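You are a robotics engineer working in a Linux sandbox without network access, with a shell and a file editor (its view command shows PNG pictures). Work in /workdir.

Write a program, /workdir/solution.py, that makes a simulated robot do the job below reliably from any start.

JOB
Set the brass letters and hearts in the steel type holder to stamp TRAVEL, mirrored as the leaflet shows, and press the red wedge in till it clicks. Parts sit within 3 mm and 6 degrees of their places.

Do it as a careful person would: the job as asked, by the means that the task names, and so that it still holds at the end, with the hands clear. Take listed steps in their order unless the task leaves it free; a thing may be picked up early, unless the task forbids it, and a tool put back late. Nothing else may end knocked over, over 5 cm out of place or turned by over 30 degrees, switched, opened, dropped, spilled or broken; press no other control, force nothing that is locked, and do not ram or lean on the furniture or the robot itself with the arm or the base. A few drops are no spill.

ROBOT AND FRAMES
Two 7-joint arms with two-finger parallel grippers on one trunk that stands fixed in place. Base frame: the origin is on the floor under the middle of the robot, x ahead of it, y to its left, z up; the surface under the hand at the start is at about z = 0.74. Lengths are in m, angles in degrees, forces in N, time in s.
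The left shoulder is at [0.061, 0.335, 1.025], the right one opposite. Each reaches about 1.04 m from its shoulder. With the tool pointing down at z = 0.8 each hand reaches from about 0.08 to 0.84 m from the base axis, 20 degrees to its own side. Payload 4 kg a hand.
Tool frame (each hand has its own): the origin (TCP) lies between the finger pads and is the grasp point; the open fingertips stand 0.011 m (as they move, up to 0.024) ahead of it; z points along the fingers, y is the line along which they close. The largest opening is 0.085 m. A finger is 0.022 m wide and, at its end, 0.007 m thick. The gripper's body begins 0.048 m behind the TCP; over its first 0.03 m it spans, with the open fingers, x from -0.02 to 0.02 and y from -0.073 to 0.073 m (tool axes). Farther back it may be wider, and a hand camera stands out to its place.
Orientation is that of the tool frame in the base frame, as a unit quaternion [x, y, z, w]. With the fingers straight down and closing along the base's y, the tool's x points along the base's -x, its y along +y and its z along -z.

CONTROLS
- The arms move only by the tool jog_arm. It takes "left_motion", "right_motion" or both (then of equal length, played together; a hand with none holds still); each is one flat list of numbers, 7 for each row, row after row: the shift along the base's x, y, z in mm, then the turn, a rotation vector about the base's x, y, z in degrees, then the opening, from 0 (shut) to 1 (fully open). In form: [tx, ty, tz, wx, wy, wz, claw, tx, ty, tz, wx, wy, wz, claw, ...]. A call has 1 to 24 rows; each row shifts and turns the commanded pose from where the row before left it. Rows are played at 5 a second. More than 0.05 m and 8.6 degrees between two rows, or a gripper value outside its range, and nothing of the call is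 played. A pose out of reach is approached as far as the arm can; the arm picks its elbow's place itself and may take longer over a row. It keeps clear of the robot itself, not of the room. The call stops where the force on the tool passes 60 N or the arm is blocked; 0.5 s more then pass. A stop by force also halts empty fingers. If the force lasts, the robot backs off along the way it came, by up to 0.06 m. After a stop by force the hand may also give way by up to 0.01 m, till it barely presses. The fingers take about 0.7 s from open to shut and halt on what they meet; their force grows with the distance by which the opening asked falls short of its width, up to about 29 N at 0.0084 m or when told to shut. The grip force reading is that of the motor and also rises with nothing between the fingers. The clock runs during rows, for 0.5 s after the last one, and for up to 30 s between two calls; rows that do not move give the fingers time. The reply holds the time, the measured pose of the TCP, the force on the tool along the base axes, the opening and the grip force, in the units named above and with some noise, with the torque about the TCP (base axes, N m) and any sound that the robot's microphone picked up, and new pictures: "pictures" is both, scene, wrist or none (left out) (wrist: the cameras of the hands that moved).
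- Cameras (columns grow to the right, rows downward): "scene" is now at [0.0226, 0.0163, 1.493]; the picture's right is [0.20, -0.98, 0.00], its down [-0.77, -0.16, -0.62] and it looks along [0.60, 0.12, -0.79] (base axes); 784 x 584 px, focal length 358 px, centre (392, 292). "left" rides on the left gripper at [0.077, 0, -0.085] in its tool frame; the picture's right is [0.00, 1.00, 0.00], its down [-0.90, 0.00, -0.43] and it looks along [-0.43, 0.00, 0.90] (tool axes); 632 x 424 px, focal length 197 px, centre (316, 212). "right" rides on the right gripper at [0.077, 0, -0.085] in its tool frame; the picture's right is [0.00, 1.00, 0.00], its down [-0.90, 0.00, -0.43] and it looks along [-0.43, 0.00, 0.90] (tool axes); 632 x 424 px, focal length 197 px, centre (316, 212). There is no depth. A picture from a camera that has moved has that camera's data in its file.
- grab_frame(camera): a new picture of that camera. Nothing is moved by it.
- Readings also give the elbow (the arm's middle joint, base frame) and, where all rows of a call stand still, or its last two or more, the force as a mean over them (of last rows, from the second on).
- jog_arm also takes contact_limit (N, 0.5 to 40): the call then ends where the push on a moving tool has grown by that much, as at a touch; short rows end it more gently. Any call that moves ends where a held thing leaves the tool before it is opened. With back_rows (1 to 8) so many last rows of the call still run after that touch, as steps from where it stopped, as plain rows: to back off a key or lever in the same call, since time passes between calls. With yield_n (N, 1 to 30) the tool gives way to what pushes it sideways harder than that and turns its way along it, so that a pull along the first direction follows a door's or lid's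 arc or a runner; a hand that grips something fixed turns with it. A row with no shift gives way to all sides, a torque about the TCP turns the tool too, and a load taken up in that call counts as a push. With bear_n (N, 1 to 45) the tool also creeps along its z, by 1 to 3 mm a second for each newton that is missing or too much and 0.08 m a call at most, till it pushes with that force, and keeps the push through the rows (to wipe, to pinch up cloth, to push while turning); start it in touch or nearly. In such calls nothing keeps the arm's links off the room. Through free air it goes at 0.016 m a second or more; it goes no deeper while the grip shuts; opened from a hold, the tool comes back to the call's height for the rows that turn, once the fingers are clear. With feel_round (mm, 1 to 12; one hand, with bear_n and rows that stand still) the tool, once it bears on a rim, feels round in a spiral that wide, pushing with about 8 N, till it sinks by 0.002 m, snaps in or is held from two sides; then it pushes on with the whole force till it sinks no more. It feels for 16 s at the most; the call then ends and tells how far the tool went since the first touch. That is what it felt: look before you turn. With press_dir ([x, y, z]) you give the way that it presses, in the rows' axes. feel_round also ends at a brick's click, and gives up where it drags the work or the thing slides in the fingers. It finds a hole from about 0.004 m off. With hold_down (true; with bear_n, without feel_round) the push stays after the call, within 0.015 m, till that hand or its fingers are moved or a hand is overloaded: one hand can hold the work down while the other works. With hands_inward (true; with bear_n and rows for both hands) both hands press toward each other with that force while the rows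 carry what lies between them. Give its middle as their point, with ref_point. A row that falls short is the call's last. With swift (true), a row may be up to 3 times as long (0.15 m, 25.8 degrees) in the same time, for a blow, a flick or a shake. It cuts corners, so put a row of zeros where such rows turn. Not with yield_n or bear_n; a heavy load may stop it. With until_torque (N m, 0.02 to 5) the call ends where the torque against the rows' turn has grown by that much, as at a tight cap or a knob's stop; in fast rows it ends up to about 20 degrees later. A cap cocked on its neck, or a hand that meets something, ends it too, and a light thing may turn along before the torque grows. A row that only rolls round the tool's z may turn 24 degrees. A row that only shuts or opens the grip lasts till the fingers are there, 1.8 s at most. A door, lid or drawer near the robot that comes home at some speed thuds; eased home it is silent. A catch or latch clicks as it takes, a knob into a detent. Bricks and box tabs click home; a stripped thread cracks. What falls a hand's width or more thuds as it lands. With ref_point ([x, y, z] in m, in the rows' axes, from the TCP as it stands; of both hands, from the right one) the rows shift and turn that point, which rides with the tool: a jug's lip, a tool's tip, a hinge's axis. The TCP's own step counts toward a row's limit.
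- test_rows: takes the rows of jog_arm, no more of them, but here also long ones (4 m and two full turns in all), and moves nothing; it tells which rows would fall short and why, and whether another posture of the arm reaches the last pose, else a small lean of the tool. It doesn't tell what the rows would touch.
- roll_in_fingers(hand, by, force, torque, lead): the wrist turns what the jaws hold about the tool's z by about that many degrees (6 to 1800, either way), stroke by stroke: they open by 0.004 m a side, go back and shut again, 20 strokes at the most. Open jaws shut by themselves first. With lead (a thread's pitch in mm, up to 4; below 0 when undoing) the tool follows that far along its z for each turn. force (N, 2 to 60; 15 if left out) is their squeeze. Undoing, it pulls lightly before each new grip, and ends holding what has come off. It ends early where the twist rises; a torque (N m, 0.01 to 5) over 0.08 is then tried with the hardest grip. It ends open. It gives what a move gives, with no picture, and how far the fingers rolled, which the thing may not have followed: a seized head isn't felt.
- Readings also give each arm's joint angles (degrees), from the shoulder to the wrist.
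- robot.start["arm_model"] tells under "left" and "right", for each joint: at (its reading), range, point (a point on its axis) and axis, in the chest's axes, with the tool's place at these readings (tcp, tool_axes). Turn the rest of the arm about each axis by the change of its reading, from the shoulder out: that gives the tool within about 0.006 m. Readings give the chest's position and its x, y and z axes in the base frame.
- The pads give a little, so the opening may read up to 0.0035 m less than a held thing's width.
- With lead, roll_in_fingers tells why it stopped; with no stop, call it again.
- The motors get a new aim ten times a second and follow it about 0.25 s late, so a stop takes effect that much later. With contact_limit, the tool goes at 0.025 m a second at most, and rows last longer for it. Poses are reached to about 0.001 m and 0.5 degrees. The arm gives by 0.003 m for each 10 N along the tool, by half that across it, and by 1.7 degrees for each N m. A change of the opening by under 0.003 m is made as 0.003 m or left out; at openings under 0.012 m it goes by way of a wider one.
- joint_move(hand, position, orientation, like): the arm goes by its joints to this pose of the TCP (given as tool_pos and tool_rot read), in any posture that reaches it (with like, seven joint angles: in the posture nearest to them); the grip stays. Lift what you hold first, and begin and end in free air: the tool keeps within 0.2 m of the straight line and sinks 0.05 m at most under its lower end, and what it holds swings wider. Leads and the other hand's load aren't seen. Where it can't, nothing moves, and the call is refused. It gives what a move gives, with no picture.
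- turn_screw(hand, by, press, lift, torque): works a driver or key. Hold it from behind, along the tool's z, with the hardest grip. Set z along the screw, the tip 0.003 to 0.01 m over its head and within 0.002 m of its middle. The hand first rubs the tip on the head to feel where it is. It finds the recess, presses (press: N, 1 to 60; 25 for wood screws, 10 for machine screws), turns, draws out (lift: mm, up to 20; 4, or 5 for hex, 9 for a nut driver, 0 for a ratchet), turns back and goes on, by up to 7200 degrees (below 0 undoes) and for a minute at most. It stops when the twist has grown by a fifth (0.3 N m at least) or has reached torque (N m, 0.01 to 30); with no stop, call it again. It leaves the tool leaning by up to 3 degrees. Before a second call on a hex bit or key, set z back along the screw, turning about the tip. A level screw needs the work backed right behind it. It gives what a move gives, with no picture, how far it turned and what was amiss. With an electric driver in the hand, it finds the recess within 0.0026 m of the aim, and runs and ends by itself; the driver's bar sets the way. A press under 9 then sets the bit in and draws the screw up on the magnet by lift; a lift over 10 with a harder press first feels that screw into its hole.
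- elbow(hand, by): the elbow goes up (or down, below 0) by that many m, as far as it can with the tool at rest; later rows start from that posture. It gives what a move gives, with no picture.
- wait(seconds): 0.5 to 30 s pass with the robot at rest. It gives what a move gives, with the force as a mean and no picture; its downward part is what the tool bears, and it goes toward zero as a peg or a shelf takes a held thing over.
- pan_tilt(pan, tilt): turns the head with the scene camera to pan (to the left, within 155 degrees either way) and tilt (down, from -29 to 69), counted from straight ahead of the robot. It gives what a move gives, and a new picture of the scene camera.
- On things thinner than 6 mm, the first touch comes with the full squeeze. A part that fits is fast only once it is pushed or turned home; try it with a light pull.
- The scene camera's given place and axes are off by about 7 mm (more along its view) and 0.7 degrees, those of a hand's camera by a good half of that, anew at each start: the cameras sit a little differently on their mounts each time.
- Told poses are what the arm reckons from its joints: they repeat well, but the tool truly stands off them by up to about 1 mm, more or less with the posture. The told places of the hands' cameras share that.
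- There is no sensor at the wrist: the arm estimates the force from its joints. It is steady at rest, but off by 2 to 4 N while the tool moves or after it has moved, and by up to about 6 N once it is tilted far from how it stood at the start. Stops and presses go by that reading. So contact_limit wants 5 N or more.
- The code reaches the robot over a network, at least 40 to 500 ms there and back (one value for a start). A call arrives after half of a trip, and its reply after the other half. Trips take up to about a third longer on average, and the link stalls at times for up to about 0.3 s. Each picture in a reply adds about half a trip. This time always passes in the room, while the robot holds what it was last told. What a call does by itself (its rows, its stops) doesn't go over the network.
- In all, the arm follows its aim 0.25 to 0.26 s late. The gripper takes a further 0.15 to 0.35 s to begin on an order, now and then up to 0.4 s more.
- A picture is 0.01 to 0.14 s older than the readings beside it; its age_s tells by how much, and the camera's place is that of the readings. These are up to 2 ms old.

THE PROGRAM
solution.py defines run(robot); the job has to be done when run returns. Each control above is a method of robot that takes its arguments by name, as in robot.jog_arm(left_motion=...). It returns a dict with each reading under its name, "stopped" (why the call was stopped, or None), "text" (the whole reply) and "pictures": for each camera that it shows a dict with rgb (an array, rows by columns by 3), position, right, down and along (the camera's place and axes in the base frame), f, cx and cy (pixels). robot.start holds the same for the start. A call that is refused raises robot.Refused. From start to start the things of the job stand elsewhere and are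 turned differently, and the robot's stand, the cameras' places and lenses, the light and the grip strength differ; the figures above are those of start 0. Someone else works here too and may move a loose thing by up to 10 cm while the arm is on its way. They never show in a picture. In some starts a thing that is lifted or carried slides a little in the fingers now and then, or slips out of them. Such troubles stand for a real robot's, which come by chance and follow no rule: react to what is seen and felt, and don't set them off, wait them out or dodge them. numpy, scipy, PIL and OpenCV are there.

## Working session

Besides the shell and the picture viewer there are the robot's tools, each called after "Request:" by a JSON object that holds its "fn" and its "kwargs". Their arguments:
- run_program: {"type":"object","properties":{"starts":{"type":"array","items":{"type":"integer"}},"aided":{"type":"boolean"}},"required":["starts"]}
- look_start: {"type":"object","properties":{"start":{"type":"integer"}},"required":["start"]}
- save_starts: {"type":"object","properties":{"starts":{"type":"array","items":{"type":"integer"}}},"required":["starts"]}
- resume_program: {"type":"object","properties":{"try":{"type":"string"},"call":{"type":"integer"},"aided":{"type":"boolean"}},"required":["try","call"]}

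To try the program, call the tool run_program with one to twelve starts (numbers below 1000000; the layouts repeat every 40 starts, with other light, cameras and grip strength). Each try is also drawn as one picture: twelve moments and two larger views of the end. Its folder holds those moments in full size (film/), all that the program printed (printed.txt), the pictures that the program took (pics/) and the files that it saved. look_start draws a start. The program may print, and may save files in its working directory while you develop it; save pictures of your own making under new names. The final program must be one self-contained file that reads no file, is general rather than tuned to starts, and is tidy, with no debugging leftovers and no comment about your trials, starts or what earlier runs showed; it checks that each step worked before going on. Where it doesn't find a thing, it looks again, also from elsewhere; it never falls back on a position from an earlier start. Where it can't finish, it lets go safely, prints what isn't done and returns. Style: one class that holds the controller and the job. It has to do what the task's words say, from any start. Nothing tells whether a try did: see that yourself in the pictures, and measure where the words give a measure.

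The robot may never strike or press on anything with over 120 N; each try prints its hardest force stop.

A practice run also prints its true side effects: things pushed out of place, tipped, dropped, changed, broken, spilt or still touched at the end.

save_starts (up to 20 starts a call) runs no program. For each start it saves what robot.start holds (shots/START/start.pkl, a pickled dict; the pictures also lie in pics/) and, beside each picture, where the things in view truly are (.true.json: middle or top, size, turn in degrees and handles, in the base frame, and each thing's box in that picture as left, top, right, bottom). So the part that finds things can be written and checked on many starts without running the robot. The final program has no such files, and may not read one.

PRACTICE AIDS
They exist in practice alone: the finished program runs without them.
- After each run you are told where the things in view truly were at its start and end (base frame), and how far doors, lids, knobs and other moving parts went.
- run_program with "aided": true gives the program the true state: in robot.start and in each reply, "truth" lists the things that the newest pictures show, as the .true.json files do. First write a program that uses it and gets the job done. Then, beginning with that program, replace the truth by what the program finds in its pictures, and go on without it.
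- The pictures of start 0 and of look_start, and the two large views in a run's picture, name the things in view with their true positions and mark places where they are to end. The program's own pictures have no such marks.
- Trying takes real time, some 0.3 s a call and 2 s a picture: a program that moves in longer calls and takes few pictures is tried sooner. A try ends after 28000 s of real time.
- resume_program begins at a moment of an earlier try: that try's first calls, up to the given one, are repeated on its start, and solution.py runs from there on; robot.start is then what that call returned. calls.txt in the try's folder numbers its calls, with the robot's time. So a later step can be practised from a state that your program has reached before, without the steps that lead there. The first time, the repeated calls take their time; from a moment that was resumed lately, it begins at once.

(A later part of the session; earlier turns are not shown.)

```bash
cd /workdir; cat > truth.py <<'E'
import json,glob
def things(s):
    th={}
    for f in glob.glob(f'shots/{s}/pics/*.true.json'):
        for t in json.load(open(f))['things']:
            th[(t['name'],tuple(t.get('centre',t.get('top',[]))))]=t
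    return [th[k] for k in sorted(th)]
E
python3 -c "
from truth import *
import pickle
for s in range(20):
    th=things(s)
    st=pickle.load(open(f'shots/{s}/start.pkl','rb'))
    print(s,st['left_tool_pos'],st['right_tool_pos'],st['head pan, tilt'], st['chest position'])
    print('    ',' '.join(t['name'].replace('letter ','').replace(' type','').replace('brass ','')[:5]+'(%.2f,%.2f,%d,%d)'%(t['centre'][0],t['centre'][1],t['yaw'],t['tilt']) for t in th if any(k in t['name'] for k in ('type','brass','wedge'))))
"
```

```text
0 [0.4377, 0.1431, 1.077] [0.4897, -0.2357, 1.0022] [11.7, 51.9] [0.0001, -0.0001, 1.0248]
     heart(0.67,0.26,-76,0) heart(0.74,0.07,-147,0) a(0.46,0.16,-96,0) e(0.71,-0.25,37,0) k(0.60,-0.09,-88,0) l(0.47,0.32,149,0) r(0.55,0.42,100,0) t(0.73,-0.15,79,0) v(0.70,0.34,103,0) locki(0.67,-0.10,117,90)
1 [0.5393, 0.3203, 1.0018] [0.4254, -0.1742, 1.0682] [7.3, 54.7] [-0.0002, 0.0001, 1.0247]
     heart(0.65,-0.07,-34,0) heart(0.66,0.04,90,0) a(0.67,-0.13,-113,0) e(0.49,0.04,145,0) l(0.47,0.12,-168,0) p(0.67,0.16,-88,0) r(0.46,0.27,89,0) t(0.67,0.12,109,0) v(0.45,0.31,18,0) y(0.67,0.28,-86,0) locki(0.72,0.16,-92,90) steel(0.56,0.12,-90,0)
2 [0.4814, 0.2519, 1.0423] [0.4361, -0.1461, 1.0854] [-5.2, 56.3] [-0.0, 0.0, 1.0249]
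     heart(0.43,0.13,-171,0) heart(0.48,-0.17,-137,0) a(0.49,-0.04,71,0) e(0.60,-0.28,146,0) k(0.56,-0.14,-88,0) l(0.46,0.01,-3,0) p(0.67,0.11,-88,0) r(0.58,0.28,9,0) t(0.64,0.04,145,0) v(0.51,0.28,-111,0) y(0.67,0.23,-86,0) locki(0.50,0.20,7,90) steel(0.56,0.07,-90,0)
3 [0.5095, 0.1895, 1.0225] [0.5158, -0.1706, 1.0287] [7.2, 44.8] [0.0001, -0.0002, 1.0247]
     heart(0.51,0.34,115,0) heart(0.61,-0.23,-108,0) a(0.67,0.00,68,0) e(0.46,-0.14,-88,0) f(0.66,-0.12,-93,0) k(0.56,-0.19,-88,0) l(0.62,0.15,125,0) p(0.67,0.06,-88,0) r(0.62,0.05,179,0) t(0.49,-0.31,93,0) v(0.65,0.23,-94,0) y(0.67,0.18,-86,0) locki(0.61,0.23,-173,90) steel(0.56,0.02,-90,0)
4 [0.4425, 0.1244, 1.0816] [0.4758, -0.2627, 1.0504] [2.5, 53.5] [-0.0, 0.0001, 1.0248]
     heart(0.64,-0.37,133,0) heart(0.71,0.28,86,0) a(0.50,-0.34,158,0) e(0.48,-0.05,65,0) f(0.70,-0.17,-93,0) k(0.60,-0.24,-88,0) l(0.69,-0.10,-166,0) r(0.56,0.21,135,0) t(0.76,-0.05,-48,0) v(0.68,0.06,-57,0) locki(0.75,-0.12,-25,90) steel(0.61,-0.03,-90,0)
5 [0.4393, 0.1363, 1.0795] [0.4831, -0.2497, 1.063] [0.0, 55.0] [-0.0001, -0.0001, 1.0249]
     heart(0.49,-0.03,-86,0) heart(0.51,-0.16,127,0) a(0.48,0.24,63,0) e(0.42,-0.28,-4,0) f(0.66,-0.12,-93,0) k(0.56,-0.19,-88,0) l(0.63,-0.23,109,0) r(0.62,0.07,65,0) t(0.65,-0.00,-162,0) v(0.46,0.07,111,0) locki(0.68,-0.17,-103,90) steel(0.56,0.02,-90,0)
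6 [0.2794, 0.6006, 1.085] [0.4524, -0.0821, 1.0715] [5.6, 56.4] [0.0001, 0.0001, 1.0248]
     candl(0.51,0.55,180,0) candl(0.51,0.62,180,0) candl(0.51,0.69,180,0) candl(0.56,0.58,180,0) candl(0.56,0.65,180,0) heart(0.75,0.39,-125,0) heart(0.77,-0.14,-31,0) a(0.69,-0.17,74,0) e(0.59,0.03,180,0) k(0.70,-0.09,-88,0) l(0.81,0.05,172,0) r(0.74,0.29,157,0) t(0.63,0.01,119,0) v(0.72,0.34,136,0) locki(0.54,0.17,-94,90)
7 [0.4838, 0.2485, 1.064] [0.42, -0.1875, 1.0769] [-12.2, 58.9] [-0.0002, 0.0001, 1.0246]
     candl(0.41,0.45,-180,0) candl(0.47,0.48,-180,0) heart(0.40,0.25,11,0) heart(0.64,-0.29,-90,0) a(0.55,-0.15,-97,0) e(0.65,-0.16,-86,0) k(0.60,-0.19,-88,0) l(0.63,-0.23,110,0) r(0.47,0.10,42,0) t(0.69,-0.02,25,0) v(0.62,0.25,88,0) y(0.72,0.18,-86,0) locki(0.66,0.20,8,90)
8 [0.4395, 0.3197, 1.0795] [0.5333, -0.1007, 1.0001] [11.8, 55.8] [-0.0, 0.0003, 1.0248]
     heart(0.40,0.24,-4,0) heart(0.56,-0.09,28,0) a(0.44,-0.04,94,0) e(0.40,0.03,166,0) f(0.66,0.03,-93,0) k(0.56,-0.04,-88,0) l(0.66,-0.05,-116,0) r(0.51,0.48,-126,0) t(0.69,-0.14,67,0) v(0.64,0.39,27,0) locki(0.49,0.25,127,90)
9 [0.5234, 0.1449, 0.9846] [0.4755, -0.2633, 1.0342] [-1.7, 51.2] [0.0, -0.0, 1.0248]
     heart(0.68,0.19,82,0) heart(0.70,-0.35,-31,0) a(0.47,-0.06,56,0) e(0.54,-0.16,-148,0) k(0.60,-0.24,-88,0) l(0.54,-0.03,13,0) p(0.72,0.01,-88,0) r(0.87,0.12,-165,0) t(0.45,-0.21,-172,0) v(0.45,0.11,-25,0) y(0.72,0.13,-86,0) locki(0.71,-0.21,150,90) steel(0.61,-0.03,-90,0)
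10 [0.4597, 0.2901, 1.0663] [0.5038, -0.204, 1.0046] [4.7, 53.1] [0.0001, 0.0001, 1.0248]
     heart(0.44,-0.09,-161,0) heart(0.80,0.28,-95,0) a(0.70,0.33,12,0) e(0.54,-0.22,56,0) k(0.56,-0.09,-88,0) l(0.67,0.21,-57,0) r(0.51,0.31,48,0) t(0.64,-0.13,-125,0) v(0.59,0.36,73,0) locki(0.48,0.03,-136,90)
11 [0.5047, 0.364, 1.0249] [0.527, -0.1328, 1.0142] [7.0, 52.8] [-0.0001, 0.0, 1.0248]
     heart(0.62,0.27,-161,0) heart(0.65,0.39,161,0) a(0.67,0.27,-33,0) e(0.61,-0.07,155,0) k(0.56,-0.04,-88,0) l(0.48,0.19,122,0) r(0.64,0.14,-150,0) t(0.69,0.17,-49,0) v(0.49,0.08,-85,0) y(0.67,0.33,-86,0) locki(0.62,-0.16,144,90)
12 [0.5264, 0.1343, 1.0239] [0.554, -0.2935, 0.987] [-6.8, 58.9] [0.0, -0.0002, 1.025]
     heart(0.48,-0.07,-6,0) heart(0.62,0.14,137,0) a(0.40,-0.34,-114,0) e(0.64,-0.09,-172,0) f(0.66,-0.17,-93,0) k(0.56,-0.24,-88,0) l(0.60,0.27,20,0) r(0.49,0.05,-100,0) t(0.73,-0.06,147,0) v(0.66,0.22,-98,0) y(0.67,0.13,-86,0) locki(0.63,-0.26,-141,90)
13 [0.4161, 0.1967, 1.0871] [0.5051, -0.2001, 1.0351] [13.5, 54.2] [0.0, 0.0, 1.0248]
     heart(0.61,0.40,-124,0) heart(0.62,0.25,158,0) a(0.71,0.08,116,0) e(0.60,-0.19,-37,0) k(0.56,-0.09,-88,0) l(0.50,0.01,116,0) r(0.66,0.43,137,0) t(0.62,0.11,31,0) v(0.43,0.16,-70,0) locki(0.43,-0.08,-54,90)
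14 [0.5054, 0.2003, 1.0558] [0.485, -0.2459, 0.9881] [1.4, 55.4] [0.0001, 0.0003, 1.0247]
     heart(0.50,-0.06,35,0) heart(0.70,0.07,138,0) a(0.56,-0.15,160,0) e(0.65,0.10,-25,0) k(0.56,-0.09,-88,0) l(0.49,0.09,-42,0) r(0.38,0.09,-122,0) t(0.50,0.01,-106,0) v(0.50,0.14,-17,0) locki(0.70,-0.09,-2,90)
15 [0.4709, 0.4144, 1.0613] [0.4514, -0.089, 1.0517] [8.1, 53.3] [0.0, 0.0001, 1.025]
     candl(0.35,0.55,180,0) candl(0.41,0.58,180,0) heart(0.44,0.06,27,0) heart(0.73,0.32,59,0) a(0.66,-0.12,93,0) e(0.49,0.07,114,0) k(0.56,-0.09,-88,0) l(0.46,0.01,-59,0) r(0.63,0.38,-77,0) t(0.62,0.21,64,0) v(0.72,0.39,-136,0) locki(0.52,0.30,39,90)
16 [0.4462, 0.1094, 1.0584] [0.4901, -0.235, 1.0366] [-6.2, 53.4] [-0.0001, -0.0, 1.0248]
     heart(0.63,0.23,99,0) heart(0.72,-0.32,-4,0) a(0.42,-0.03,-35,0) e(0.42,-0.12,64,0) f(0.66,-0.12,-93,0) k(0.56,-0.19,-88,0) l(0.75,0.25,130,0) r(0.66,0.01,139,0) t(0.49,-0.17,35,0) v(0.66,0.12,171,0) locki(0.61,-0.17,-175,90) steel(0.56,0.02,-90,0)
17 [0.4851, 0.2451, 1.06] [0.517, -0.1671, 1.0405] [-1.1, 54.4] [-0.0002, -0.0, 1.0247]
     heart(0.70,-0.15,-57,0) heart(0.72,0.20,179,0) a(0.65,-0.20,134,0) e(0.51,-0.16,-147,0) f(0.66,-0.12,-93,0) k(0.56,-0.19,-88,0) l(0.56,0.20,140,0) r(0.42,0.24,-8,0) t(0.50,-0.08,-165,0) v(0.58,0.25,70,0) y(0.67,0.18,-86,0) locki(0.69,0.31,-116,90) steel(0.56,0.02,-90,0)
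18 [0.4723, 0.3449, 1.0743] [0.4537, -0.0799, 1.0661] [13.6, 51.5] [-0.0001, -0.0, 1.0247]
     candl(0.46,0.50,180,0) candl(0.46,0.57,180,0) candl(0.52,0.53,180,0) heart(0.55,0.01,-4,0) heart(0.78,0.30,39,0) a(0.74,0.28,-68,0) e(0.49,-0.00,70,0) k(0.66,-0.14,-88,0) l(0.67,0.31,59,0) r(0.74,0.06,-31,0) t(0.61,-0.15,19,0) v(0.60,0.36,15,0) locki(0.69,0.37,40,90) steel(0.66,0.07,-90,0)
19 [0.4939, 0.2264, 0.9822] [0.5182, -0.1638, 0.9854] [7.8, 54.5] [0.0, -0.0001, 1.0249]
     heart(0.51,0.08,130,0) heart(0.73,0.28,-5,0) a(0.67,-0.20,-60,0) e(0.45,-0.07,28,0) f(0.70,-0.07,-93,0) k(0.60,-0.14,-88,0) l(0.45,0.22,-74,0) p(0.72,0.11,-88,0) r(0.63,0.31,66,0) t(0.56,-0.15,-98,0) v(0.68,0.06,67,0) y(0.72,0.23,-86,0) locki(0.45,0.27,-44,90) steel(0.61,0.07,-90,0)
```

```bash
cd /workdir; python3 -c "
from truth import *
import pickle
for s in range(20,40):
    th=things(s)
    st=pickle.load(open(f'shots/{s}/start.pkl','rb'))
    print(s,st['left_tool_pos'],st['right_tool_pos'])
    print('    ',' '.join(t['name'].replace('letter ','').replace(' type','').replace('brass ','')[:5]+'(%.2f,%.2f,%d)'%(t['centre'][0],t['centre'][1],t['yaw']) for t in th if any(k in t['name'] for k in ('type','brass h','wedge'))))
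print(set((t['name'],tuple(t['size']),t['tilt']) for s in range(40) for t in things(s) if any(k in t['name'] for k in ('type','brass h','wedge'))))
from PIL import Image
W=Image.new('RGB',(4*500,3*370))
for i,s in enumerate([2,4,6,9,10,18,21,24,27,30,33,36]):
    W.paste(Image.open(f'shots/{s}/pics/000_scene.png').crop((142,60,642,430)),((i%4)*500,(i//4)*370))
W.save('tmp/a.png')
"
```

```text
20 [0.5433, 0.3977, 1.0008] [0.5167, -0.1681, 1.0339]
     heart(0.46,-0.11,-66) heart(0.58,0.40,94) a(0.62,-0.13,167) e(0.48,-0.23,-17) l(0.66,0.11,102) r(0.37,0.22,-68) t(0.54,-0.15,-117) v(0.55,0.34,-65) y(0.67,0.33,-86) locki(0.68,0.44,-67)
21 [0.4439, 0.121, 1.0738] [0.486, -0.2425, 1.0233]
     heart(0.52,0.13,-131) heart(0.60,-0.33,72) a(0.50,-0.11,92) e(0.64,-0.40,-24) f(0.76,-0.17,-93) k(0.66,-0.24,-88) l(0.71,0.15,-101) r(0.59,0.14,58) t(0.57,-0.26,-134) v(0.71,0.27,-14) locki(0.68,0.22,-81) steel(0.66,-0.03,-90)
22 [0.5158, 0.1708, 1.0244] [0.4349, -0.3251, 1.0758]
     heart(0.54,-0.11,-132) heart(0.76,-0.24,44) a(0.73,-0.17,125) e(0.74,-0.06,16) l(0.68,-0.08,123) p(0.72,0.06,-88) r(0.46,0.12,-109) t(0.75,-0.29,94) v(0.77,0.15,-86) y(0.72,0.18,-86) locki(0.51,0.07,47) steel(0.61,0.02,-90)
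23 [0.536, 0.0882, 0.9826] [0.497, -0.4246, 0.9809]
     heart(0.55,-0.40,56) heart(0.62,-0.08,-54) a(0.58,-0.32,106) e(0.61,-0.20,138) l(0.59,0.17,-162) p(0.67,0.01,-88) r(0.37,0.04,-68) t(0.44,-0.14,53) v(0.70,-0.04,139) y(0.67,0.13,-86) locki(0.50,-0.08,176)
24 [0.483, 0.249, 1.0731] [0.5019, -0.2086, 1.0121]
     heart(0.61,-0.04,171) heart(0.63,0.29,-83) a(0.68,0.01,147) e(0.54,-0.25,49) f(0.66,-0.07,-93) k(0.56,-0.14,-88) l(0.50,0.09,136) r(0.76,0.04,64) t(0.62,-0.10,-111) v(0.66,0.16,-62) locki(0.43,-0.03,-35)
25 [0.4526, 0.0808, 1.0821] [0.5061, -0.3704, 1.0414]
     heart(0.65,0.27,32) heart(0.74,-0.11,-110) a(0.66,-0.30,-70) e(0.71,-0.38,-18) k(0.60,-0.24,-88) l(0.53,-0.14,175) r(0.55,0.14,145) t(0.54,-0.19,111) v(0.75,0.23,-9) locki(0.68,0.09,-178)
26 [0.5113, 0.1839, 0.9876] [0.5131, -0.1786, 1.0321]
     heart(0.75,0.02,75) heart(0.76,-0.04,176) a(0.73,-0.13,-81) e(0.74,-0.23,-166) f(0.70,-0.07,-93) k(0.60,-0.14,-88) l(0.79,0.28,-147) p(0.72,0.11,-88) r(0.56,0.31,129) t(0.70,0.18,119) v(0.50,0.07,-70) y(0.72,0.23,-86) locki(0.67,0.04,26) steel(0.61,0.07,-90)
27 [0.504, 0.3728, 1.0614] [0.5282, -0.1265, 1.0006]
     heart(0.50,-0.10,-26) heart(0.57,0.39,-160) a(0.47,0.21,103) e(0.65,0.09,170) k(0.56,-0.04,-88) l(0.75,0.46,117) r(0.65,0.29,-126) t(0.51,-0.17,174) v(0.72,0.14,-24) locki(0.47,0.11,-175)
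28 [0.5449, 0.3105, 0.9995] [0.3733, -0.0489, 1.0876]
     heart(0.70,-0.03,-147) heart(0.73,0.07,169) a(0.45,0.15,41) e(0.45,0.20,-87) f(0.66,0.03,-93) k(0.56,-0.04,-88) l(0.64,0.14,-98) p(0.67,0.21,-88) r(0.64,0.07,101) t(0.58,-0.16,4) v(0.68,0.27,-107) y(0.67,0.33,-86) locki(0.57,0.36,-56) steel(0.56,0.17,-90)
29 [0.4636, 0.2832, 1.0337] [0.4474, -0.1064, 1.0816]
     heart(0.72,0.05,93) heart(0.76,0.33,-94) a(0.50,0.24,-34) e(0.43,0.10,92) k(0.56,-0.04,-88) l(0.68,0.26,9) p(0.67,0.21,-88) r(0.43,0.33,11) t(0.65,-0.04,94) v(0.48,0.42,-137) y(0.67,0.33,-86) locki(0.55,-0.20,175) steel(0.56,0.17,-90)
30 [0.5003, 0.2113, 1.0373] [0.4614, -0.2875, 1.0535]
     heart(0.50,0.08,-146) heart(0.69,0.12,-89) a(0.37,-0.01,-159) e(0.52,-0.23,74) l(0.48,0.04,-107) p(0.67,0.16,-88) r(0.49,0.22,-18) t(0.64,-0.23,-112) v(0.43,0.22,56) locki(0.67,0.06,25) steel(0.56,0.12,-90)
31 [0.4716, 0.414, 1.0626] [0.4587, -0.0392, 0.9884]
     heart(0.66,0.41,-142) heart(0.70,0.02,170) a(0.38,0.29,67) e(0.67,0.15,121) f(0.66,0.03,-93) k(0.56,-0.04,-88) l(0.63,0.24,30) r(0.60,0.41,-124) t(0.67,0.28,100) v(0.55,0.42,-73) locki(0.64,0.08,-134) steel(0.56,0.17,-90)
32 [0.508, 0.1931, 1.0108] [0.4999, -0.2896, 1.0503]
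     heart(0.50,0.13,-46) heart(0.59,-0.16,-179) a(0.53,-0.23,-147) e(0.66,-0.19,-53) l(0.41,0.03,68) p(0.67,0.11,-88) r(0.64,-0.03,4) t(0.72,-0.20,-103) v(0.52,0.33,131) y(0.67,0.23,-86) locki(0.63,0.03,-63) steel(0.56,0.07,-90)
33 [0.5017, 0.3683, 1.0121] [0.5368, -0.0846, 1.0215]
     heart(0.66,0.32,126) heart(0.71,-0.12,11) a(0.72,0.22,108) e(0.50,0.01,138) k(0.66,-0.14,-88) l(0.55,0.17,-146) r(0.55,0.03,128) t(0.67,-0.09,-171) v(0.72,0.02,-104) locki(0.79,0.16,-32) steel(0.66,0.07,-90)
34 [0.4403, 0.319, 1.055] [0.3739, -0.0464, 1.0608]
     heart(0.35,0.01,44) heart(0.56,0.44,-33) a(0.50,0.15,-114) e(0.62,0.13,-8) k(0.56,-0.04,-88) l(0.73,0.25,124) p(0.67,0.21,-88) r(0.65,0.45,1) t(0.62,0.19,-174) v(0.64,0.28,107) y(0.67,0.33,-86) locki(0.44,-0.04,-141) steel(0.56,0.17,-90)
35 [0.5178, 0.1648, 1.0331] [0.413, -0.2025, 1.0746]
     heart(0.47,0.14,28) heart(0.77,-0.29,145) a(0.68,-0.29,51) e(0.57,0.04,-162) k(0.66,-0.24,-88) l(0.49,-0.14,-38) r(0.76,0.24,51) t(0.61,-0.21,-145) v(0.60,-0.07,-5) y(0.77,0.13,-86) locki(0.55,-0.12,40) steel(0.66,-0.03,-90)
36 [0.4448, 0.115, 1.0409] [0.5067, -0.1974, 1.0448]
     heart(0.60,-0.06,96) heart(0.60,0.24,-131) a(0.57,0.08,172) e(0.69,-0.23,-100) k(0.66,-0.14,-88) l(0.76,0.35,58) r(0.77,0.16,12) t(0.56,-0.25,116) v(0.47,0.26,141) locki(0.79,-0.13,-170) steel(0.66,0.07,-90)
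37 [0.4874, 0.3456, 1.0117] [0.5247, -0.1397, 1.0235]
     heart(0.56,0.21,-66) heart(0.71,-0.10,-50) a(0.59,0.08,62) e(0.78,-0.11,-134) k(0.66,-0.09,-88) l(0.53,0.17,-122) r(0.58,0.02,-2) t(0.58,-0.08,-67) v(0.63,0.33,50) locki(0.60,0.28,-166)
38 [0.4757, 0.2632, 1.0785] [0.3733, -0.0466, 1.0752]
     heart(0.56,0.18,-150) heart(0.56,0.28,151) a(0.75,0.26,32) e(0.63,-0.16,-80) k(0.66,-0.04,-88) l(0.76,0.15,18) p(0.77,0.21,-88) r(0.75,0.39,112) t(0.71,-0.03,-106) v(0.57,0.38,-72) y(0.77,0.33,-86) locki(0.83,0.36,27) steel(0.66,0.17,-90)
39 [0.5339, 0.2898, 1.0024] [0.4245, -0.1767, 1.0756]
     heart(0.48,-0.14,138) heart(0.53,0.17,105) a(0.44,0.12,-170) e(0.50,0.05,19) l(0.67,0.20,-34) p(0.72,0.11,-88) r(0.68,0.06,51) t(0.55,-0.06,173) v(0.83,0.23,116) y(0.72,0.23,-86) locki(0.61,-0.31,84)
{('letter p type', (0.016, 0.022, 0.023), 0), ('letter l type', (0.017, 0.022, 0.023), 0), ('letter e type', (0.017, 0.022, 0.023), 0), ('steel type holder', (0.265, 0.058, 0.019), 0), ('letter a type', (0.02, 0.022, 0.023), 0), ('letter f type', (0.016, 0.022, 0.023), 0), ('letter v type', (0.02, 0.022, 0.023), 0), ('letter r type', (0.018, 0.022, 0.023), 0), ('letter k type', (0.02, 0.022, 0.023), 0), ('brass heart', (0.015, 0.022, 0.023), 0), ('letter t type', (0.016, 0.022, 0.023), 0), ('locking wedge', (0.016, 0.022, 0.021), 90), ('letter y type', (0.02, 0.022, 0.023), 0)}
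```

View /workdir/tmp/a.png

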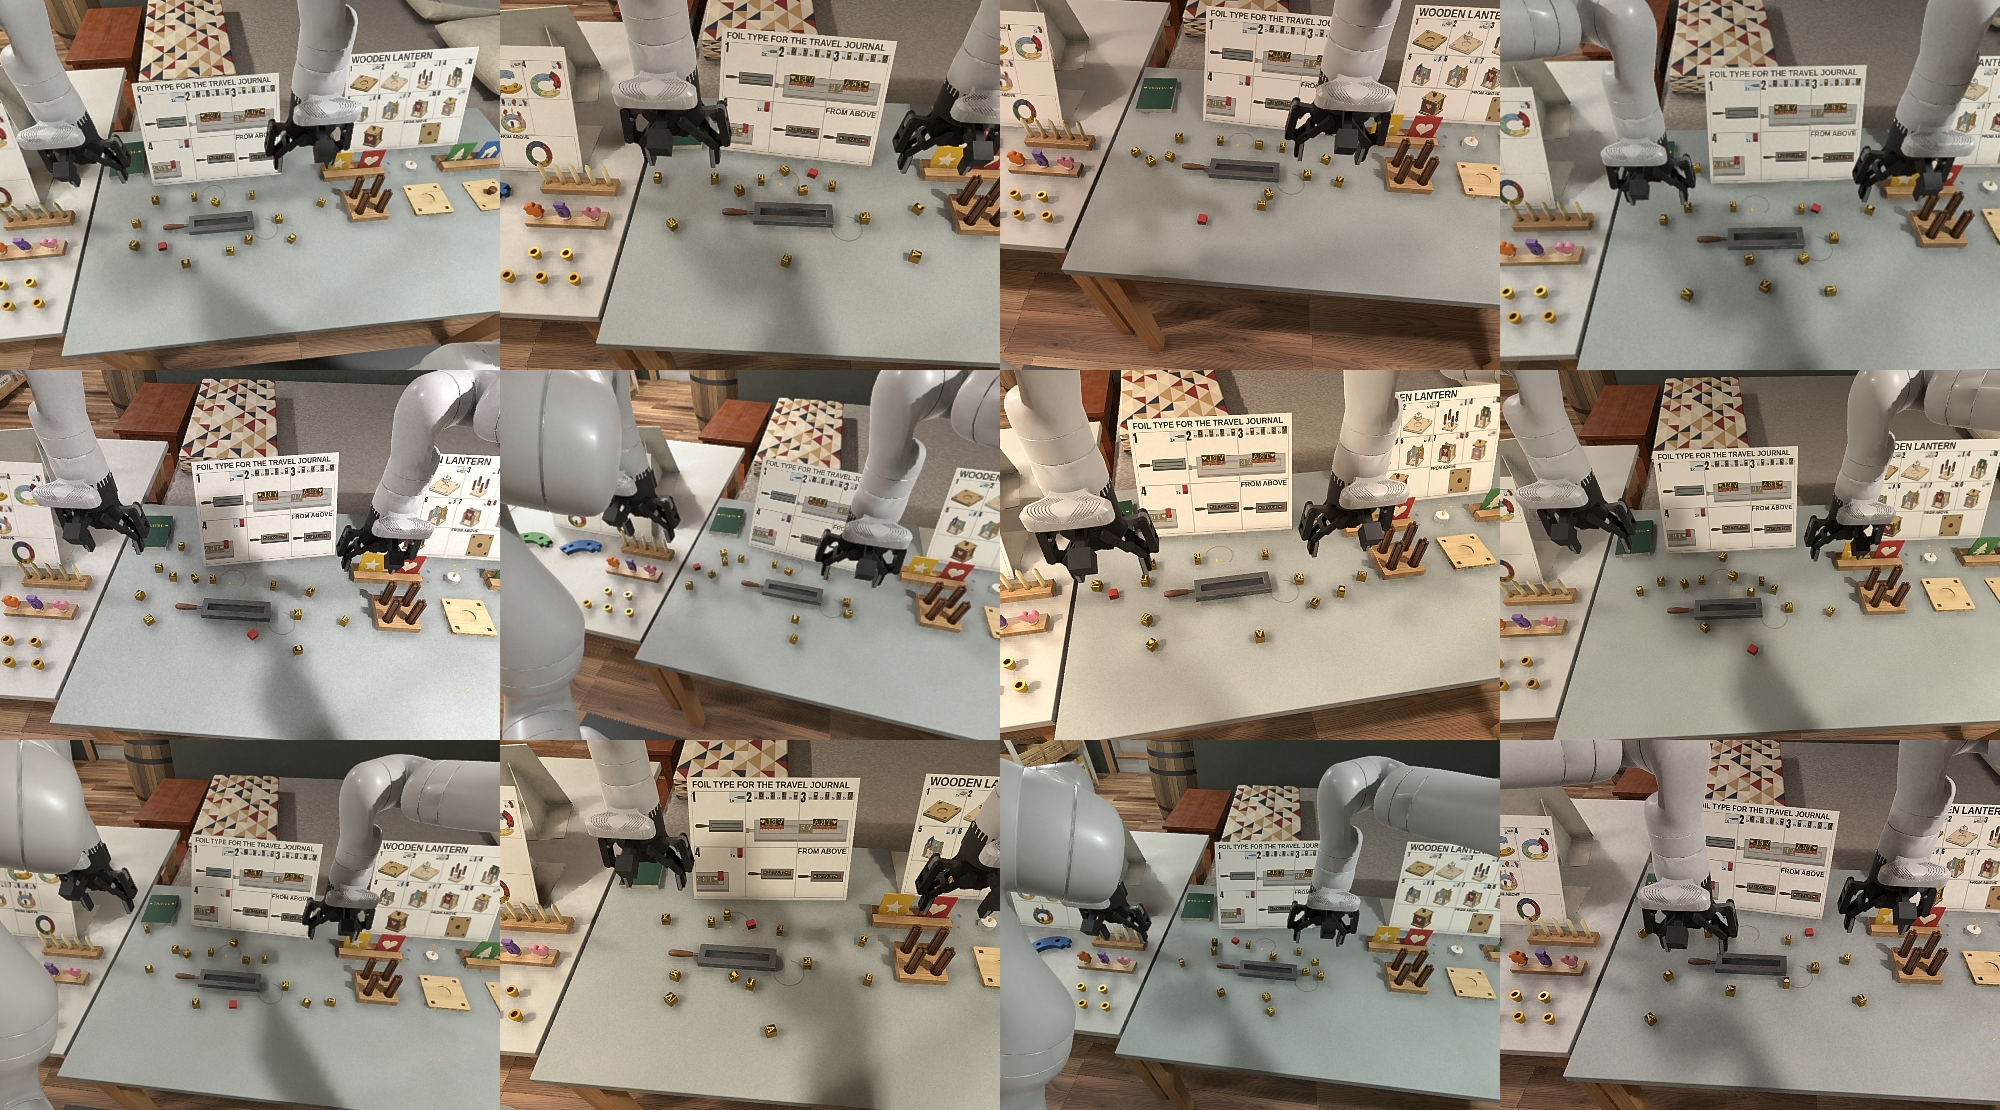

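```bash
cd /workdir; cat > base.py <<'E'
import numpy as np, pickle
from scipy.spatial.transform import Rotation as Rot
DOWN=np.array([[-1.,0,0],[0,1,0],[0,0,-1]])
def rz(d): return Rot.from_euler('z',d,degrees=True).as_matrix()
def ry(d): return Rot.from_euler('y',d,degrees=True).as_matrix()
def rx(d): return Rot.from_euler('x',d,degrees=True).as_matrix()
class B:
    def __init__(s,robot):
        s.r=robot; s.last=robot.start; s.n=0
        s.claw={h:robot.start[h+'_finger_gap']/0.085 for h in('left','right')}
        s.claw={h:min(1,max(0,v)) for h,v in s.claw.items()}
    def pose(s,h): return np.array(s.last[h+'_tool_pos']),Rot.from_quat(s.last[h+'_tool_rot']).as_matrix()
    def move(s,h,p=None,R=None,claw=None,step=45,pic=None,**kw):
        p0,R0=s.pose(h)
        p=p0 if p is None else np.array(p); R=R0 if R is None else R
        if claw is not None: s.claw[h]=claw
        d=(p-p0)*1000; w=Rot.from_matrix(R@R0.T).as_rotvec(degrees=True)
        n=int(max(1,np.ceil(np.linalg.norm(d)/step),np.ceil(np.linalg.norm(w)/8.3)))
        row=[*(d/n),*(w/n),s.claw[h]]
        while n>0:
            k=min(n,24); n-=k
            if pic and n==0: kw['pictures']=pic
            s.last=s.r.jog_arm(**{h+'_motion':[float(v) for v in row]*k},**kw)
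            if s.last['stopped']: print('STOP',s.last['stopped']); break
        p1,R1=s.pose(h)
        print(h,'t',s.last['time_s'],'err',np.round((p1-p)*1000,1),np.round(Rot.from_matrix(R1@R.T).as_rotvec(degrees=True),1),'F',s.last[h+'_contact_force'],'gap',s.last[h+'_finger_gap'],s.last[h+'_grasp_force'],s.last[h+'_joint angles'])
        return s.last
    def thing(s,name,k=0):
        return [t for t in s.last.get('truth',s.r.start.get('truth')) if name in t['name']][k]
E
cat > ex1.py <<'E'
def run(robot):
    b=B(robot)
    print(robot.start['truth'])
    b.move('right',[0.40,-0.35,1.05],DOWN)
    b.move('left',[0.66,0.118,0.95],ry(-35)@DOWN,pic='both')
    print(b.last['text'])
    b.move('left',[0.70,0.118,0.88],ry(-45)@DOWN,pic='wrist')
    b.move('left',[0.72,0.04,0.90],ry(-45)@DOWN,pic='wrist')
    b.move('left',[0.72,0.17,0.86],ry(-45)@DOWN,pic='wrist')
    b.move('left',[0.60,0.08,0.90],DOWN,pic='wrist')
    b.move('left',[0.62,0.08,0.80],DOWN,pic='wrist')
    b.move('left',[0.62,0.02,0.79],DOWN,pic='wrist')
    b.move('left',[0.62,0.15,0.79],DOWN,pic='wrist')
    b.move('left',[0.724,0.16,0.80],DOWN,pic='wrist')
    b.move('left',[0.724,0.16,0.785],DOWN,pic='wrist')
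    b.move('left',[0.724,0.16,0.785],rz(80)@DOWN,pic='wrist')
    b.move('left',[0.724,0.16,0.785],rz(-80)@DOWN,pic='wrist')
    b.move('left',[0.52,0.28,0.80],DOWN,pic='wrist')
    b.move('left',[0.52,0.08,0.80],DOWN,pic='wrist')
    b.move('left',[0.70,-0.02,0.80],DOWN,pic='wrist')
    print(b.last['text'])
E
cat base.py ex1.py > solution.py
```

```text
(no output)
```

Request:
{"fn": "run_program", "kwargs": {"starts": [1], "aided": true}}

```text
start 1: the program ran to its end; ended at 41 s after 16 calls; force stops 0; side effects: none; picture: runs/004_start1/film.png
truly, at the start (base frame, m): brass heart middle [0.656, 0.037, 0.752], turned 90.0 degrees; letter l type middle [0.467, 0.117, 0.752], turned -168.0 degrees; letter e type middle [0.487, 0.043, 0.752], turned 145.0 degrees; letter v type middle [0.453, 0.307, 0.752], turned 18.0 degrees; letter a type middle [0.67, -0.129, 0.752], turned -113.0 degrees; letter r type middle [0.456, 0.268, 0.752], turned 89.0 degrees; letter t type middle [0.669, 0.115, 0.752], turned 109.0 degrees; brass heart middle [0.653, -0.065, 0.752], turned -34.0 degrees; locking wedge middle [0.724, 0.16, 0.748], turned -92.0 degrees; letter y type middle [0.667, 0.28, 0.752], turned -86.0 degrees; birthday candle middle [0.625, 0.54, 0.785], turned 180.0 degrees; letter p type middle [0.667, 0.16, 0.752], turned -88.0 degrees; heart figure middle [0.52, 0.55, 0.769], turned -90.0 degrees; corner post middle [0.55, -0.33, 0.798], turned -90.0 degrees; steel type holder middle [0.56, 0.118, 0.749], turned -90.0 degrees; birthday candle middle [0.625, 0.579, 0.785], turned 180.0 degrees
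truly, at the end (base frame, m): brass heart middle [0.656, 0.037, 0.752], turned 90.0 degrees; letter l type middle [0.467, 0.117, 0.752], turned -168.0 degrees; letter e type middle [0.487, 0.043, 0.752], turned 145.0 degrees; letter v type middle [0.453, 0.307, 0.752], turned 18.0 degrees; letter a type middle [0.67, -0.129, 0.752], turned -113.0 degrees; letter r type middle [0.456, 0.268, 0.752], turned 89.0 degrees; letter t type middle [0.669, 0.115, 0.752], turned 109.0 degrees; brass heart middle [0.653, -0.065, 0.752], turned -34.0 degrees; locking wedge middle [0.724, 0.16, 0.748], turned -92.0 degrees; letter f type middle [0.655, -0.02, 0.752], turned -93.0 degrees; leaflet middle [0.87, -0.029, 0.873], turned -90.0 degrees; letter k type middle [0.555, -0.09, 0.752], turned -88.0 degrees; steel type holder middle [0.56, 0.118, 0.749], turned -90.0 degrees; letter p type middle [0.667, 0.16, 0.752], turned -88.0 degrees; star panel middle [0.725, -0.308, 0.789], turned -90.0 degrees; corner post middle [0.55, -0.33, 0.798], turned -90.0 degrees
8.3, 100.0, 99.1, 23.5, 63.7]
left t 8.0 err [ 0.9 -0.1 -0.6] [ 0.  -0.   0.3] F [-0.9, -1.9, 3.2] gap 0.0852 0.1 [24.9, 45.4, -14.2, 86.8, 80.4, 32.2, 82.2]
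left t 10.1 err [-0.5  0.3  1.1] [ 0.  -0.  -0.4] F [-1.0, -2.5, 3.0] gap 0.0852 0.1 [13.2, 43.2, -9.9, 101.5, 114.4, 20.8, 54.6]
left t 14.2 err [ 1.2  0.3 -0.7] [0.  0.1 0. ] F [0.6, 1.2, 1.0] gap 0.0852 0.1 [6.8, 52.1, -41.1, 63.5, 32.4, 75.0, 135.6]
left t 16.7 err [-1.3 -1.5 -0.5] [0. 0. 0.] F [1.1, 0.0, 0.5] gap 0.0852 0.0 [7.7, 60.4, -37.9, 65.2, 35.9, 65.5, 134.5]
left t 19.0 err [0.2 0.7 1. ] [0. 0. 0.] F [-0.7, -0.1, 1.1] gap 0.0852 0.0 [14.6, 64.1, -37.1, 57.3, 35.6, 68.5, 132.4]
left t 21.5 err [ 0.4 -1.6 -0.5] [-0.3 -0.2  0.1] F [-0.6, -0.5, 0.6] gap 0.0852 0.1 [-0.3, 58.5, -37.8, 72.5, 36.5, 60.7, 138.3]
left t 23.4 err [-0.3  0.1  0.1] [ 0.1 -0.1  0. ] F [0.4, 0.5, 1.5] gap 0.0852 0.1 [4.3, 69.8, -37.2, 40.0, 35.7, 77.5, 152.3]
left t 25.5 err [-0.7  1.5  0. ] [ 0.1  0.  -0.1] F [1.4, 0.3, 0.9] gap 0.0852 0.0 [4.1, 70.8, -36.9, 40.5, 35.8, 76.2, 152.3]
left t 28.7 err [ 0.5 -0.9  0.6] [ 0.1 -0.2  0.3] F [0.5, 0.0, 1.4] gap 0.0852 0.0 [7.6, 68.6, -23.5, 40.7, 22.9, 73.6, 76.4]
left t 33.5 err [ 0.9 -0.2  1. ] [ 0.3 -0.1 46.9] F [0.0, 0.2, 1.0] gap 0.0852 0.0 [-1.3, 84.0, -86.6, 39.1, 83.8, 92.7, 175.3]
left t 36.0 err [ 0.1 -0.4 -0.2] [-0.2 -0.2 -0.2] F [0.8, 0.1, 1.5] gap 0.0852 0.0 [-33.7, 71.9, -82.0, 100.5, 73.4, 79.1, 116.3]
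left t 38.2 err [ 0.4 -0.1 -1. ] [0.5 0.3 0.5] F [0.4, 0.8, 0.8] gap 0.0852 0.0 [-5.9, 72.8, -78.8, 86.6, 71.7, 80.9, 102.1]
left t 41.0 err [-0.4  0.9 -0.1] [-0.5 -0.3 -0.2] F [1.0, 0.6, 0.6] gap 0.0852 0.0 [24.8, 83.0, -74.0, 10.5, 72.9, 93.5, 145.2]
time_s: 41.0
left_tool_pos: [0.6996, -0.0191, 0.7999]
left_tool_rot: [0.002, 1.0, -0.004, 0.003]
left_contact_force: [1.0, 0.6, 0.6]
left_wrist_torque: [-0.07, 0.06, -0.08]
left_finger_gap: 0.0852
left_grasp_force: 0.0
left_joint angles: [24.8, 83.0, -74.0, 10.5, 72.9, 93.5, 145.2]
left_elbow: [0.4429, 0.164, 1.082]
right_tool_pos: [0.4002, -0.3498, 1.05]
right_tool_rot: [0.0, 1.0, 0.001, 0.001]
right_contact_force: [0.4, -0.3, 0.1]
right_wrist_torque: [-0.01, -0.01, 0.03]
right_finger_gap: 0.0852
right_grasp_force: 0.1
right_joint angles: [-46.4, 9.2, -49.4, 99.2, 7.2, 74.8, 175.5]
right_elbow: [0.0979, -0.3811, 1.441]
left joints allow a turn about the tool's z of: [30.0, -320.0]
chest position: [-0.0002, 0.0001, 1.0247]
chest axes: [[1.0, 0.0, 0.0], [0.0, 1.0, 0.0], [0.0, 0.0, 1.0]]
head pan, tilt: [7.3, 54.7]
```

```bash
cd /workdir; ls runs/004_start1 runs/004_start1/pics; cat runs/004_start1/calls.txt; head -c 7000 runs/004_start1/printed.txt | tail -c 4200
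```

```text
runs/004_start1:
calls.txt
film
film.png
pics
printed.txt
solution.py

runs/004_start1/pics:
000_left.json
000_left.png
000_right.json
000_right.png
000_scene.json
000_scene.png
002_left.json
002_left.png
002_scene.json
002_scene.png
003_left.json
003_left.png
004_left.json
004_left.png
005_left.json
005_left.png
007_left.json
007_left.png
008_left.json
008_left.png
010_left.json
010_left.png
011_left.json
011_left.png
012_left.json
012_left.png
014_left.json
014_left.png
015_left.json
015_left.png
017_left.json
017_left.png
018_left.json
018_left.png
020_left.json
020_left.png
021_left.json
021_left.png
1 1.9 s jog_arm
2 4.1 s jog_arm
3 6.4 s jog_arm
4 8.0 s jog_arm
5 10.1 s jog_arm
6 14.2 s jog_arm
7 16.7 s jog_arm
8 19.0 s jog_arm
9 21.5 s jog_arm
10 23.4 s jog_arm
11 25.5 s jog_arm
12 28.7 s jog_arm
13 33.5 s jog_arm
14 36.0 s jog_arm
15 38.2 s jog_arm
16 41.0 s jog_arm
 0.769], 'size': [0.042, 0.022, 0.048], 'yaw': -90.0, 'tilt': 0, 'foot_top_z': [0.745, 0.793]}, {'name': 'corner post', 'centre': [0.55, -0.33, 0.798], 'size': [0.018, 0.018, 0.106], 'yaw': -90.0, 'tilt': 0, 'foot_top_z': [0.745, 0.851]}, {'name': 'steel type holder', 'centre': [0.56, 0.118, 0.749], 'size': [0.265, 0.058, 0.019], 'yaw': -90.0, 'tilt': 0, 'foot_top_z': [0.74, 0.758]}, {'name': 'birthday candle', 'centre': [0.625, 0.579, 0.785], 'size': [0.012, 0.012, 0.08], 'yaw': 180.0, 'tilt': 0, 'foot_top_z': [0.745, 0.825]}]
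right t 1.9 err [ 0.  -0.1  0. ] [ 0.2 -0.1  0. ] F [0.8, -0.1, -0.6] gap 0.0852 0.1 [-46.7, 9.2, -49.5, 99.3, 7.0, 74.7, 175.7]
left t 4.1 err [-0.9 -0.3  0.8] [0.1 0.1 0. ] F [-1.6, -0.7, 2.7] gap 0.0852 0.0 [8.5, 34.2, -28.3, 93.5, 58.9, 37.1, 108.6]
time_s: 4.1
left_tool_pos: [0.6591, 0.1177, 0.9508]
left_tool_rot: [0.0, 0.954, 0.001, 0.3]
left_contact_force: [-1.6, -0.7, 2.7]
left_wrist_torque: [0.02, -0.15, -0.16]
left_finger_gap: 0.0852
left_grasp_force: 0.0
left_joint angles: [8.5, 34.2, -28.3, 93.5, 58.9, 37.1, 108.6]
left_elbow: [0.2921, 0.3011, 1.375]
right_tool_pos: [0.4, -0.3498, 1.05]
right_tool_rot: [0.0, 1.0, 0.0, 0.001]
right_contact_force: [0.9, 1.1, -1.1]
right_wrist_torque: [-0.05, 0.14, 0.17]
right_finger_gap: 0.0852
right_grasp_force: 0.0
right_joint angles: [-46.4, 9.2, -49.4, 99.2, 7.2, 74.8, 175.5]
right_elbow: [0.0969, -0.3801, 1.4409]
left joints allow a turn about the tool's z of: [70.0, -360.0]
chest position: [-0.0002, 0.0001, 1.0247]
chest axes: [[1.0, 0.0, 0.0], [0.0, 1.0, 0.0], [0.0, 0.0, 1.0]]
head pan, tilt: [7.3, 54.7]
left t 6.4 err [ 0.   0.1 -0.6] [0.1 0.1 0.1] F [-2.9, -2.5, 2.8] gap 0.0852 0.0 [21.2, 41.3, -8.3, 100.0, 99.1, 23.5, 63.7]
left t 8.0 err [ 0.9 -0.1 -0.6] [ 0.  -0.   0.3] F [-0.9, -1.9, 3.2] gap 0.0852 0.1 [24.9, 45.4, -14.2, 86.8, 80.4, 32.2, 82.2]
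left t 10.1 err [-0.5  0.3  1.1] [ 0.  -0.  -0.4] F [-1.0, -2.5, 3.0] gap 0.0852 0.1 [13.2, 43.2, -9.9, 101.5, 114.4, 20.8, 54.6]
left t 14.2 err [ 1.2  0.3 -0.7] [0.  0.1 0. ] F [0.6, 1.2, 1.0] gap 0.0852 0.1 [6.8, 52.1, -41.1, 63.5, 32.4, 75.0, 135.6]
left t 16.7 err [-1.3 -1.5 -0.5] [0. 0. 0.] F [1.1, 0.0, 0.5] gap 0.0852 0.0 [7.7, 60.4, -37.9, 65.2, 35.9, 65.5, 134.5]
left t 19.0 err [0.2 0.7 1. ] [0. 0. 0.] F [-0.7, -0.1, 1.1] gap 0.0852 0.0 [14.6, 64.1, -37.1, 57.3, 35.6, 68.5, 132.4]
left t 21.5 err [ 0.4 -1.6 -0.5] [-0.3 -0.2  0.1] F [-0.6, -0.5, 0.6] gap 0.0852 0.1 [-0.3, 58.5, -37.8, 72.5, 36.5, 60.7, 138.3]
left t 23.4 err [-0.3  0.1  0.1] [ 0.1 -0.1  0. ] F [0.4, 0.5, 1.5] gap 0.0852 0.1 [4.3, 69.8, -37.2, 40.0, 35.7, 77.5, 152.3]
left t 25.5 err [-0.7  1.5  0. ] [ 0.1  0.  -0.1] F [1.4, 0.3, 0.9] gap 0.0852 0.0 [4.1, 70.8, -36.9, 40.5, 35.8, 76.2, 152.3]
left t 28.7 err [ 0.5 -0.9  0.6] [ 0.1 -0.2  0.3] F [0.5, 0.0, 1.4] gap 0.0852 0.0 [7.6, 68.6, -23.5, 40.7, 22.9, 73.6, 76.4]
left t 33.5 err [ 0.9 -0.2  1. ] [ 0.3 -0.1 46.9] F [0.0, 0.2, 1.0] gap 0.0852 0.0 [-1.3, 84.0, -86.6, 39.1, 83.8, 92.7, 175.3]
left t 36.0 err [ 0.1 -0.4 -0.2] [-0.2 -0.2 -0.2] F [0.8, 0.1, 1.5] gap 0.0852 0.0 [-33.7, 71.9, -82.0, 100.5, 73.4, 79.1, 116.3]
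left t 38.2 err [ 0.4 -0.1 -1. ] [0.5 0.3 0.5] F [0.4, 0.8, 0.8] gap 0.0852 0.0 [-5.9, 72.8, -78.8, 86.6, 71.7, 80.9, 102.1]
left t 41.0 err [-0.4  0.9 -0.1] [-0.5 -0.3 -0.2] F [1.0, 0.6, 0.6] gap 0.0852 0.0 [24.8, 83.0, -74.0, 10.5, 72.9, 93.5, 145.2]
time_s: 41.0
left_tool_pos: [0.6996, -0.0191, 0.7999]
left_tool_rot: [0.002, 1.0, -0.004, 0.003]
left_contact_force: [1.0, 0.6, 0.6]
left_wrist_torque: [-0.07, 0.06, -0.08]
left_finger_gap: 0.0852
left_grasp_force: 0.0
left_joint angles: [24.8, 83.0, -74.0, 10.5, 72.9, 93.5, 145.2]
left_elbow: [0.4429, 0.164, 1.082]
right_tool_pos: [0.4002, -0.3498, 1.05]
right_tool_rot: [0.0, 1.0, 0.001, 0.001]
right_contact_force: [0.4, -0.3, 0.1]
right_wrist_torque: [-0.01, -0.01, 0.03]
right_finger_gap: 0.0852
right_grasp_force: 0.1
right_joint angles: [-46.4, 9.2, -49.4, 99.2, 7.2, 74.8, 175.5]
right_elbow: [0.0979, -0.3811, 1.441]
left joints allow a turn about the tool's z of: [30.0, -320.0]
chest position: [-0.0002, 0.0001, 1.0247]
chest axes: [[1.0, 0.0, 0.0], [0.0, 1.0, 0.0], [0.0, 0.0, 1.0]]
head pan, tilt: [7.3, 54.7]
```

View /workdir/runs/004_start1/film.png

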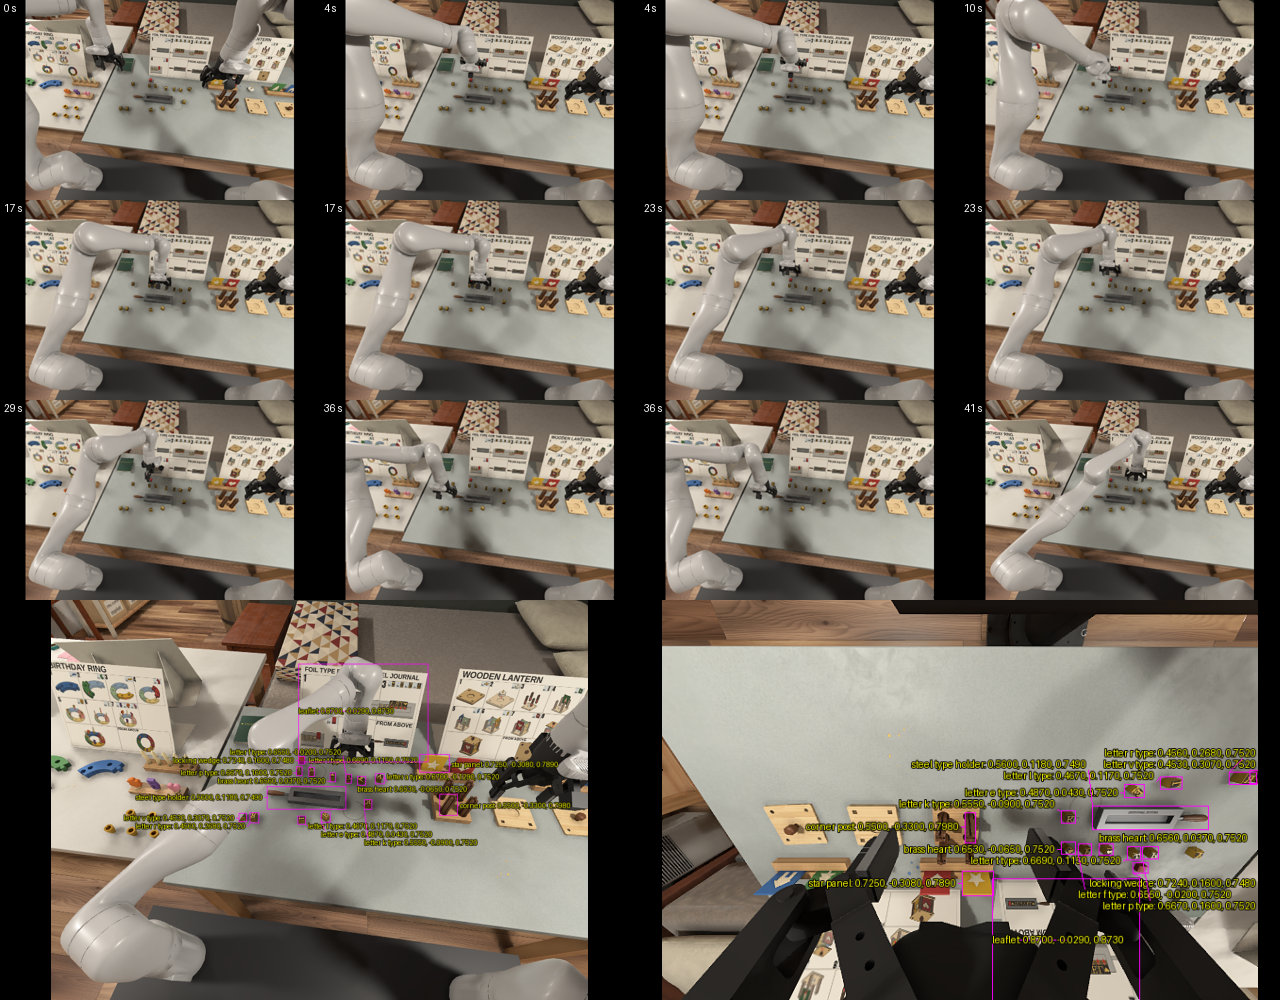

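```bash
cd /workdir; cat > mont.py <<'E'
import sys
from PIL import Image, ImageDraw
def mont(files,out,cols=2,scale=1,rot=False,crop=None):
    ims=[]
    for f in files:
        im=Image.open(f).convert('RGB')
        if crop: im=im.crop(crop)
        if rot: im=im.rotate(180)
        im=im.resize((int(im.width*scale),int(im.height*scale)),Image.LANCZOS)
        ImageDraw.Draw(im).text((3,3),f.split('/')[-1],fill=(255,0,255))
        ims.append(im)
    w=max(i.width for i in ims);h=max(i.height for i in ims)
    W=Image.new('RGB',(w*cols,h*((len(ims)+cols-1)//cols)))
    for i,im in enumerate(ims): W.paste(im,((i%cols)*w,(i//cols)*h))
    W.save(out)
E
python3 -c "
from mont import *
d='runs/004_start1/pics/'
mont([d+'%03d_left.png'%i for i in (3,4)],'tmp/a.png',1,2.5,True,(50,30,582,340))
mont([d+'%03d_left.png'%i for i in (7,8,10,11)],'tmp/b.png',2,1.5,True)
"
```

```text
(no output)
```

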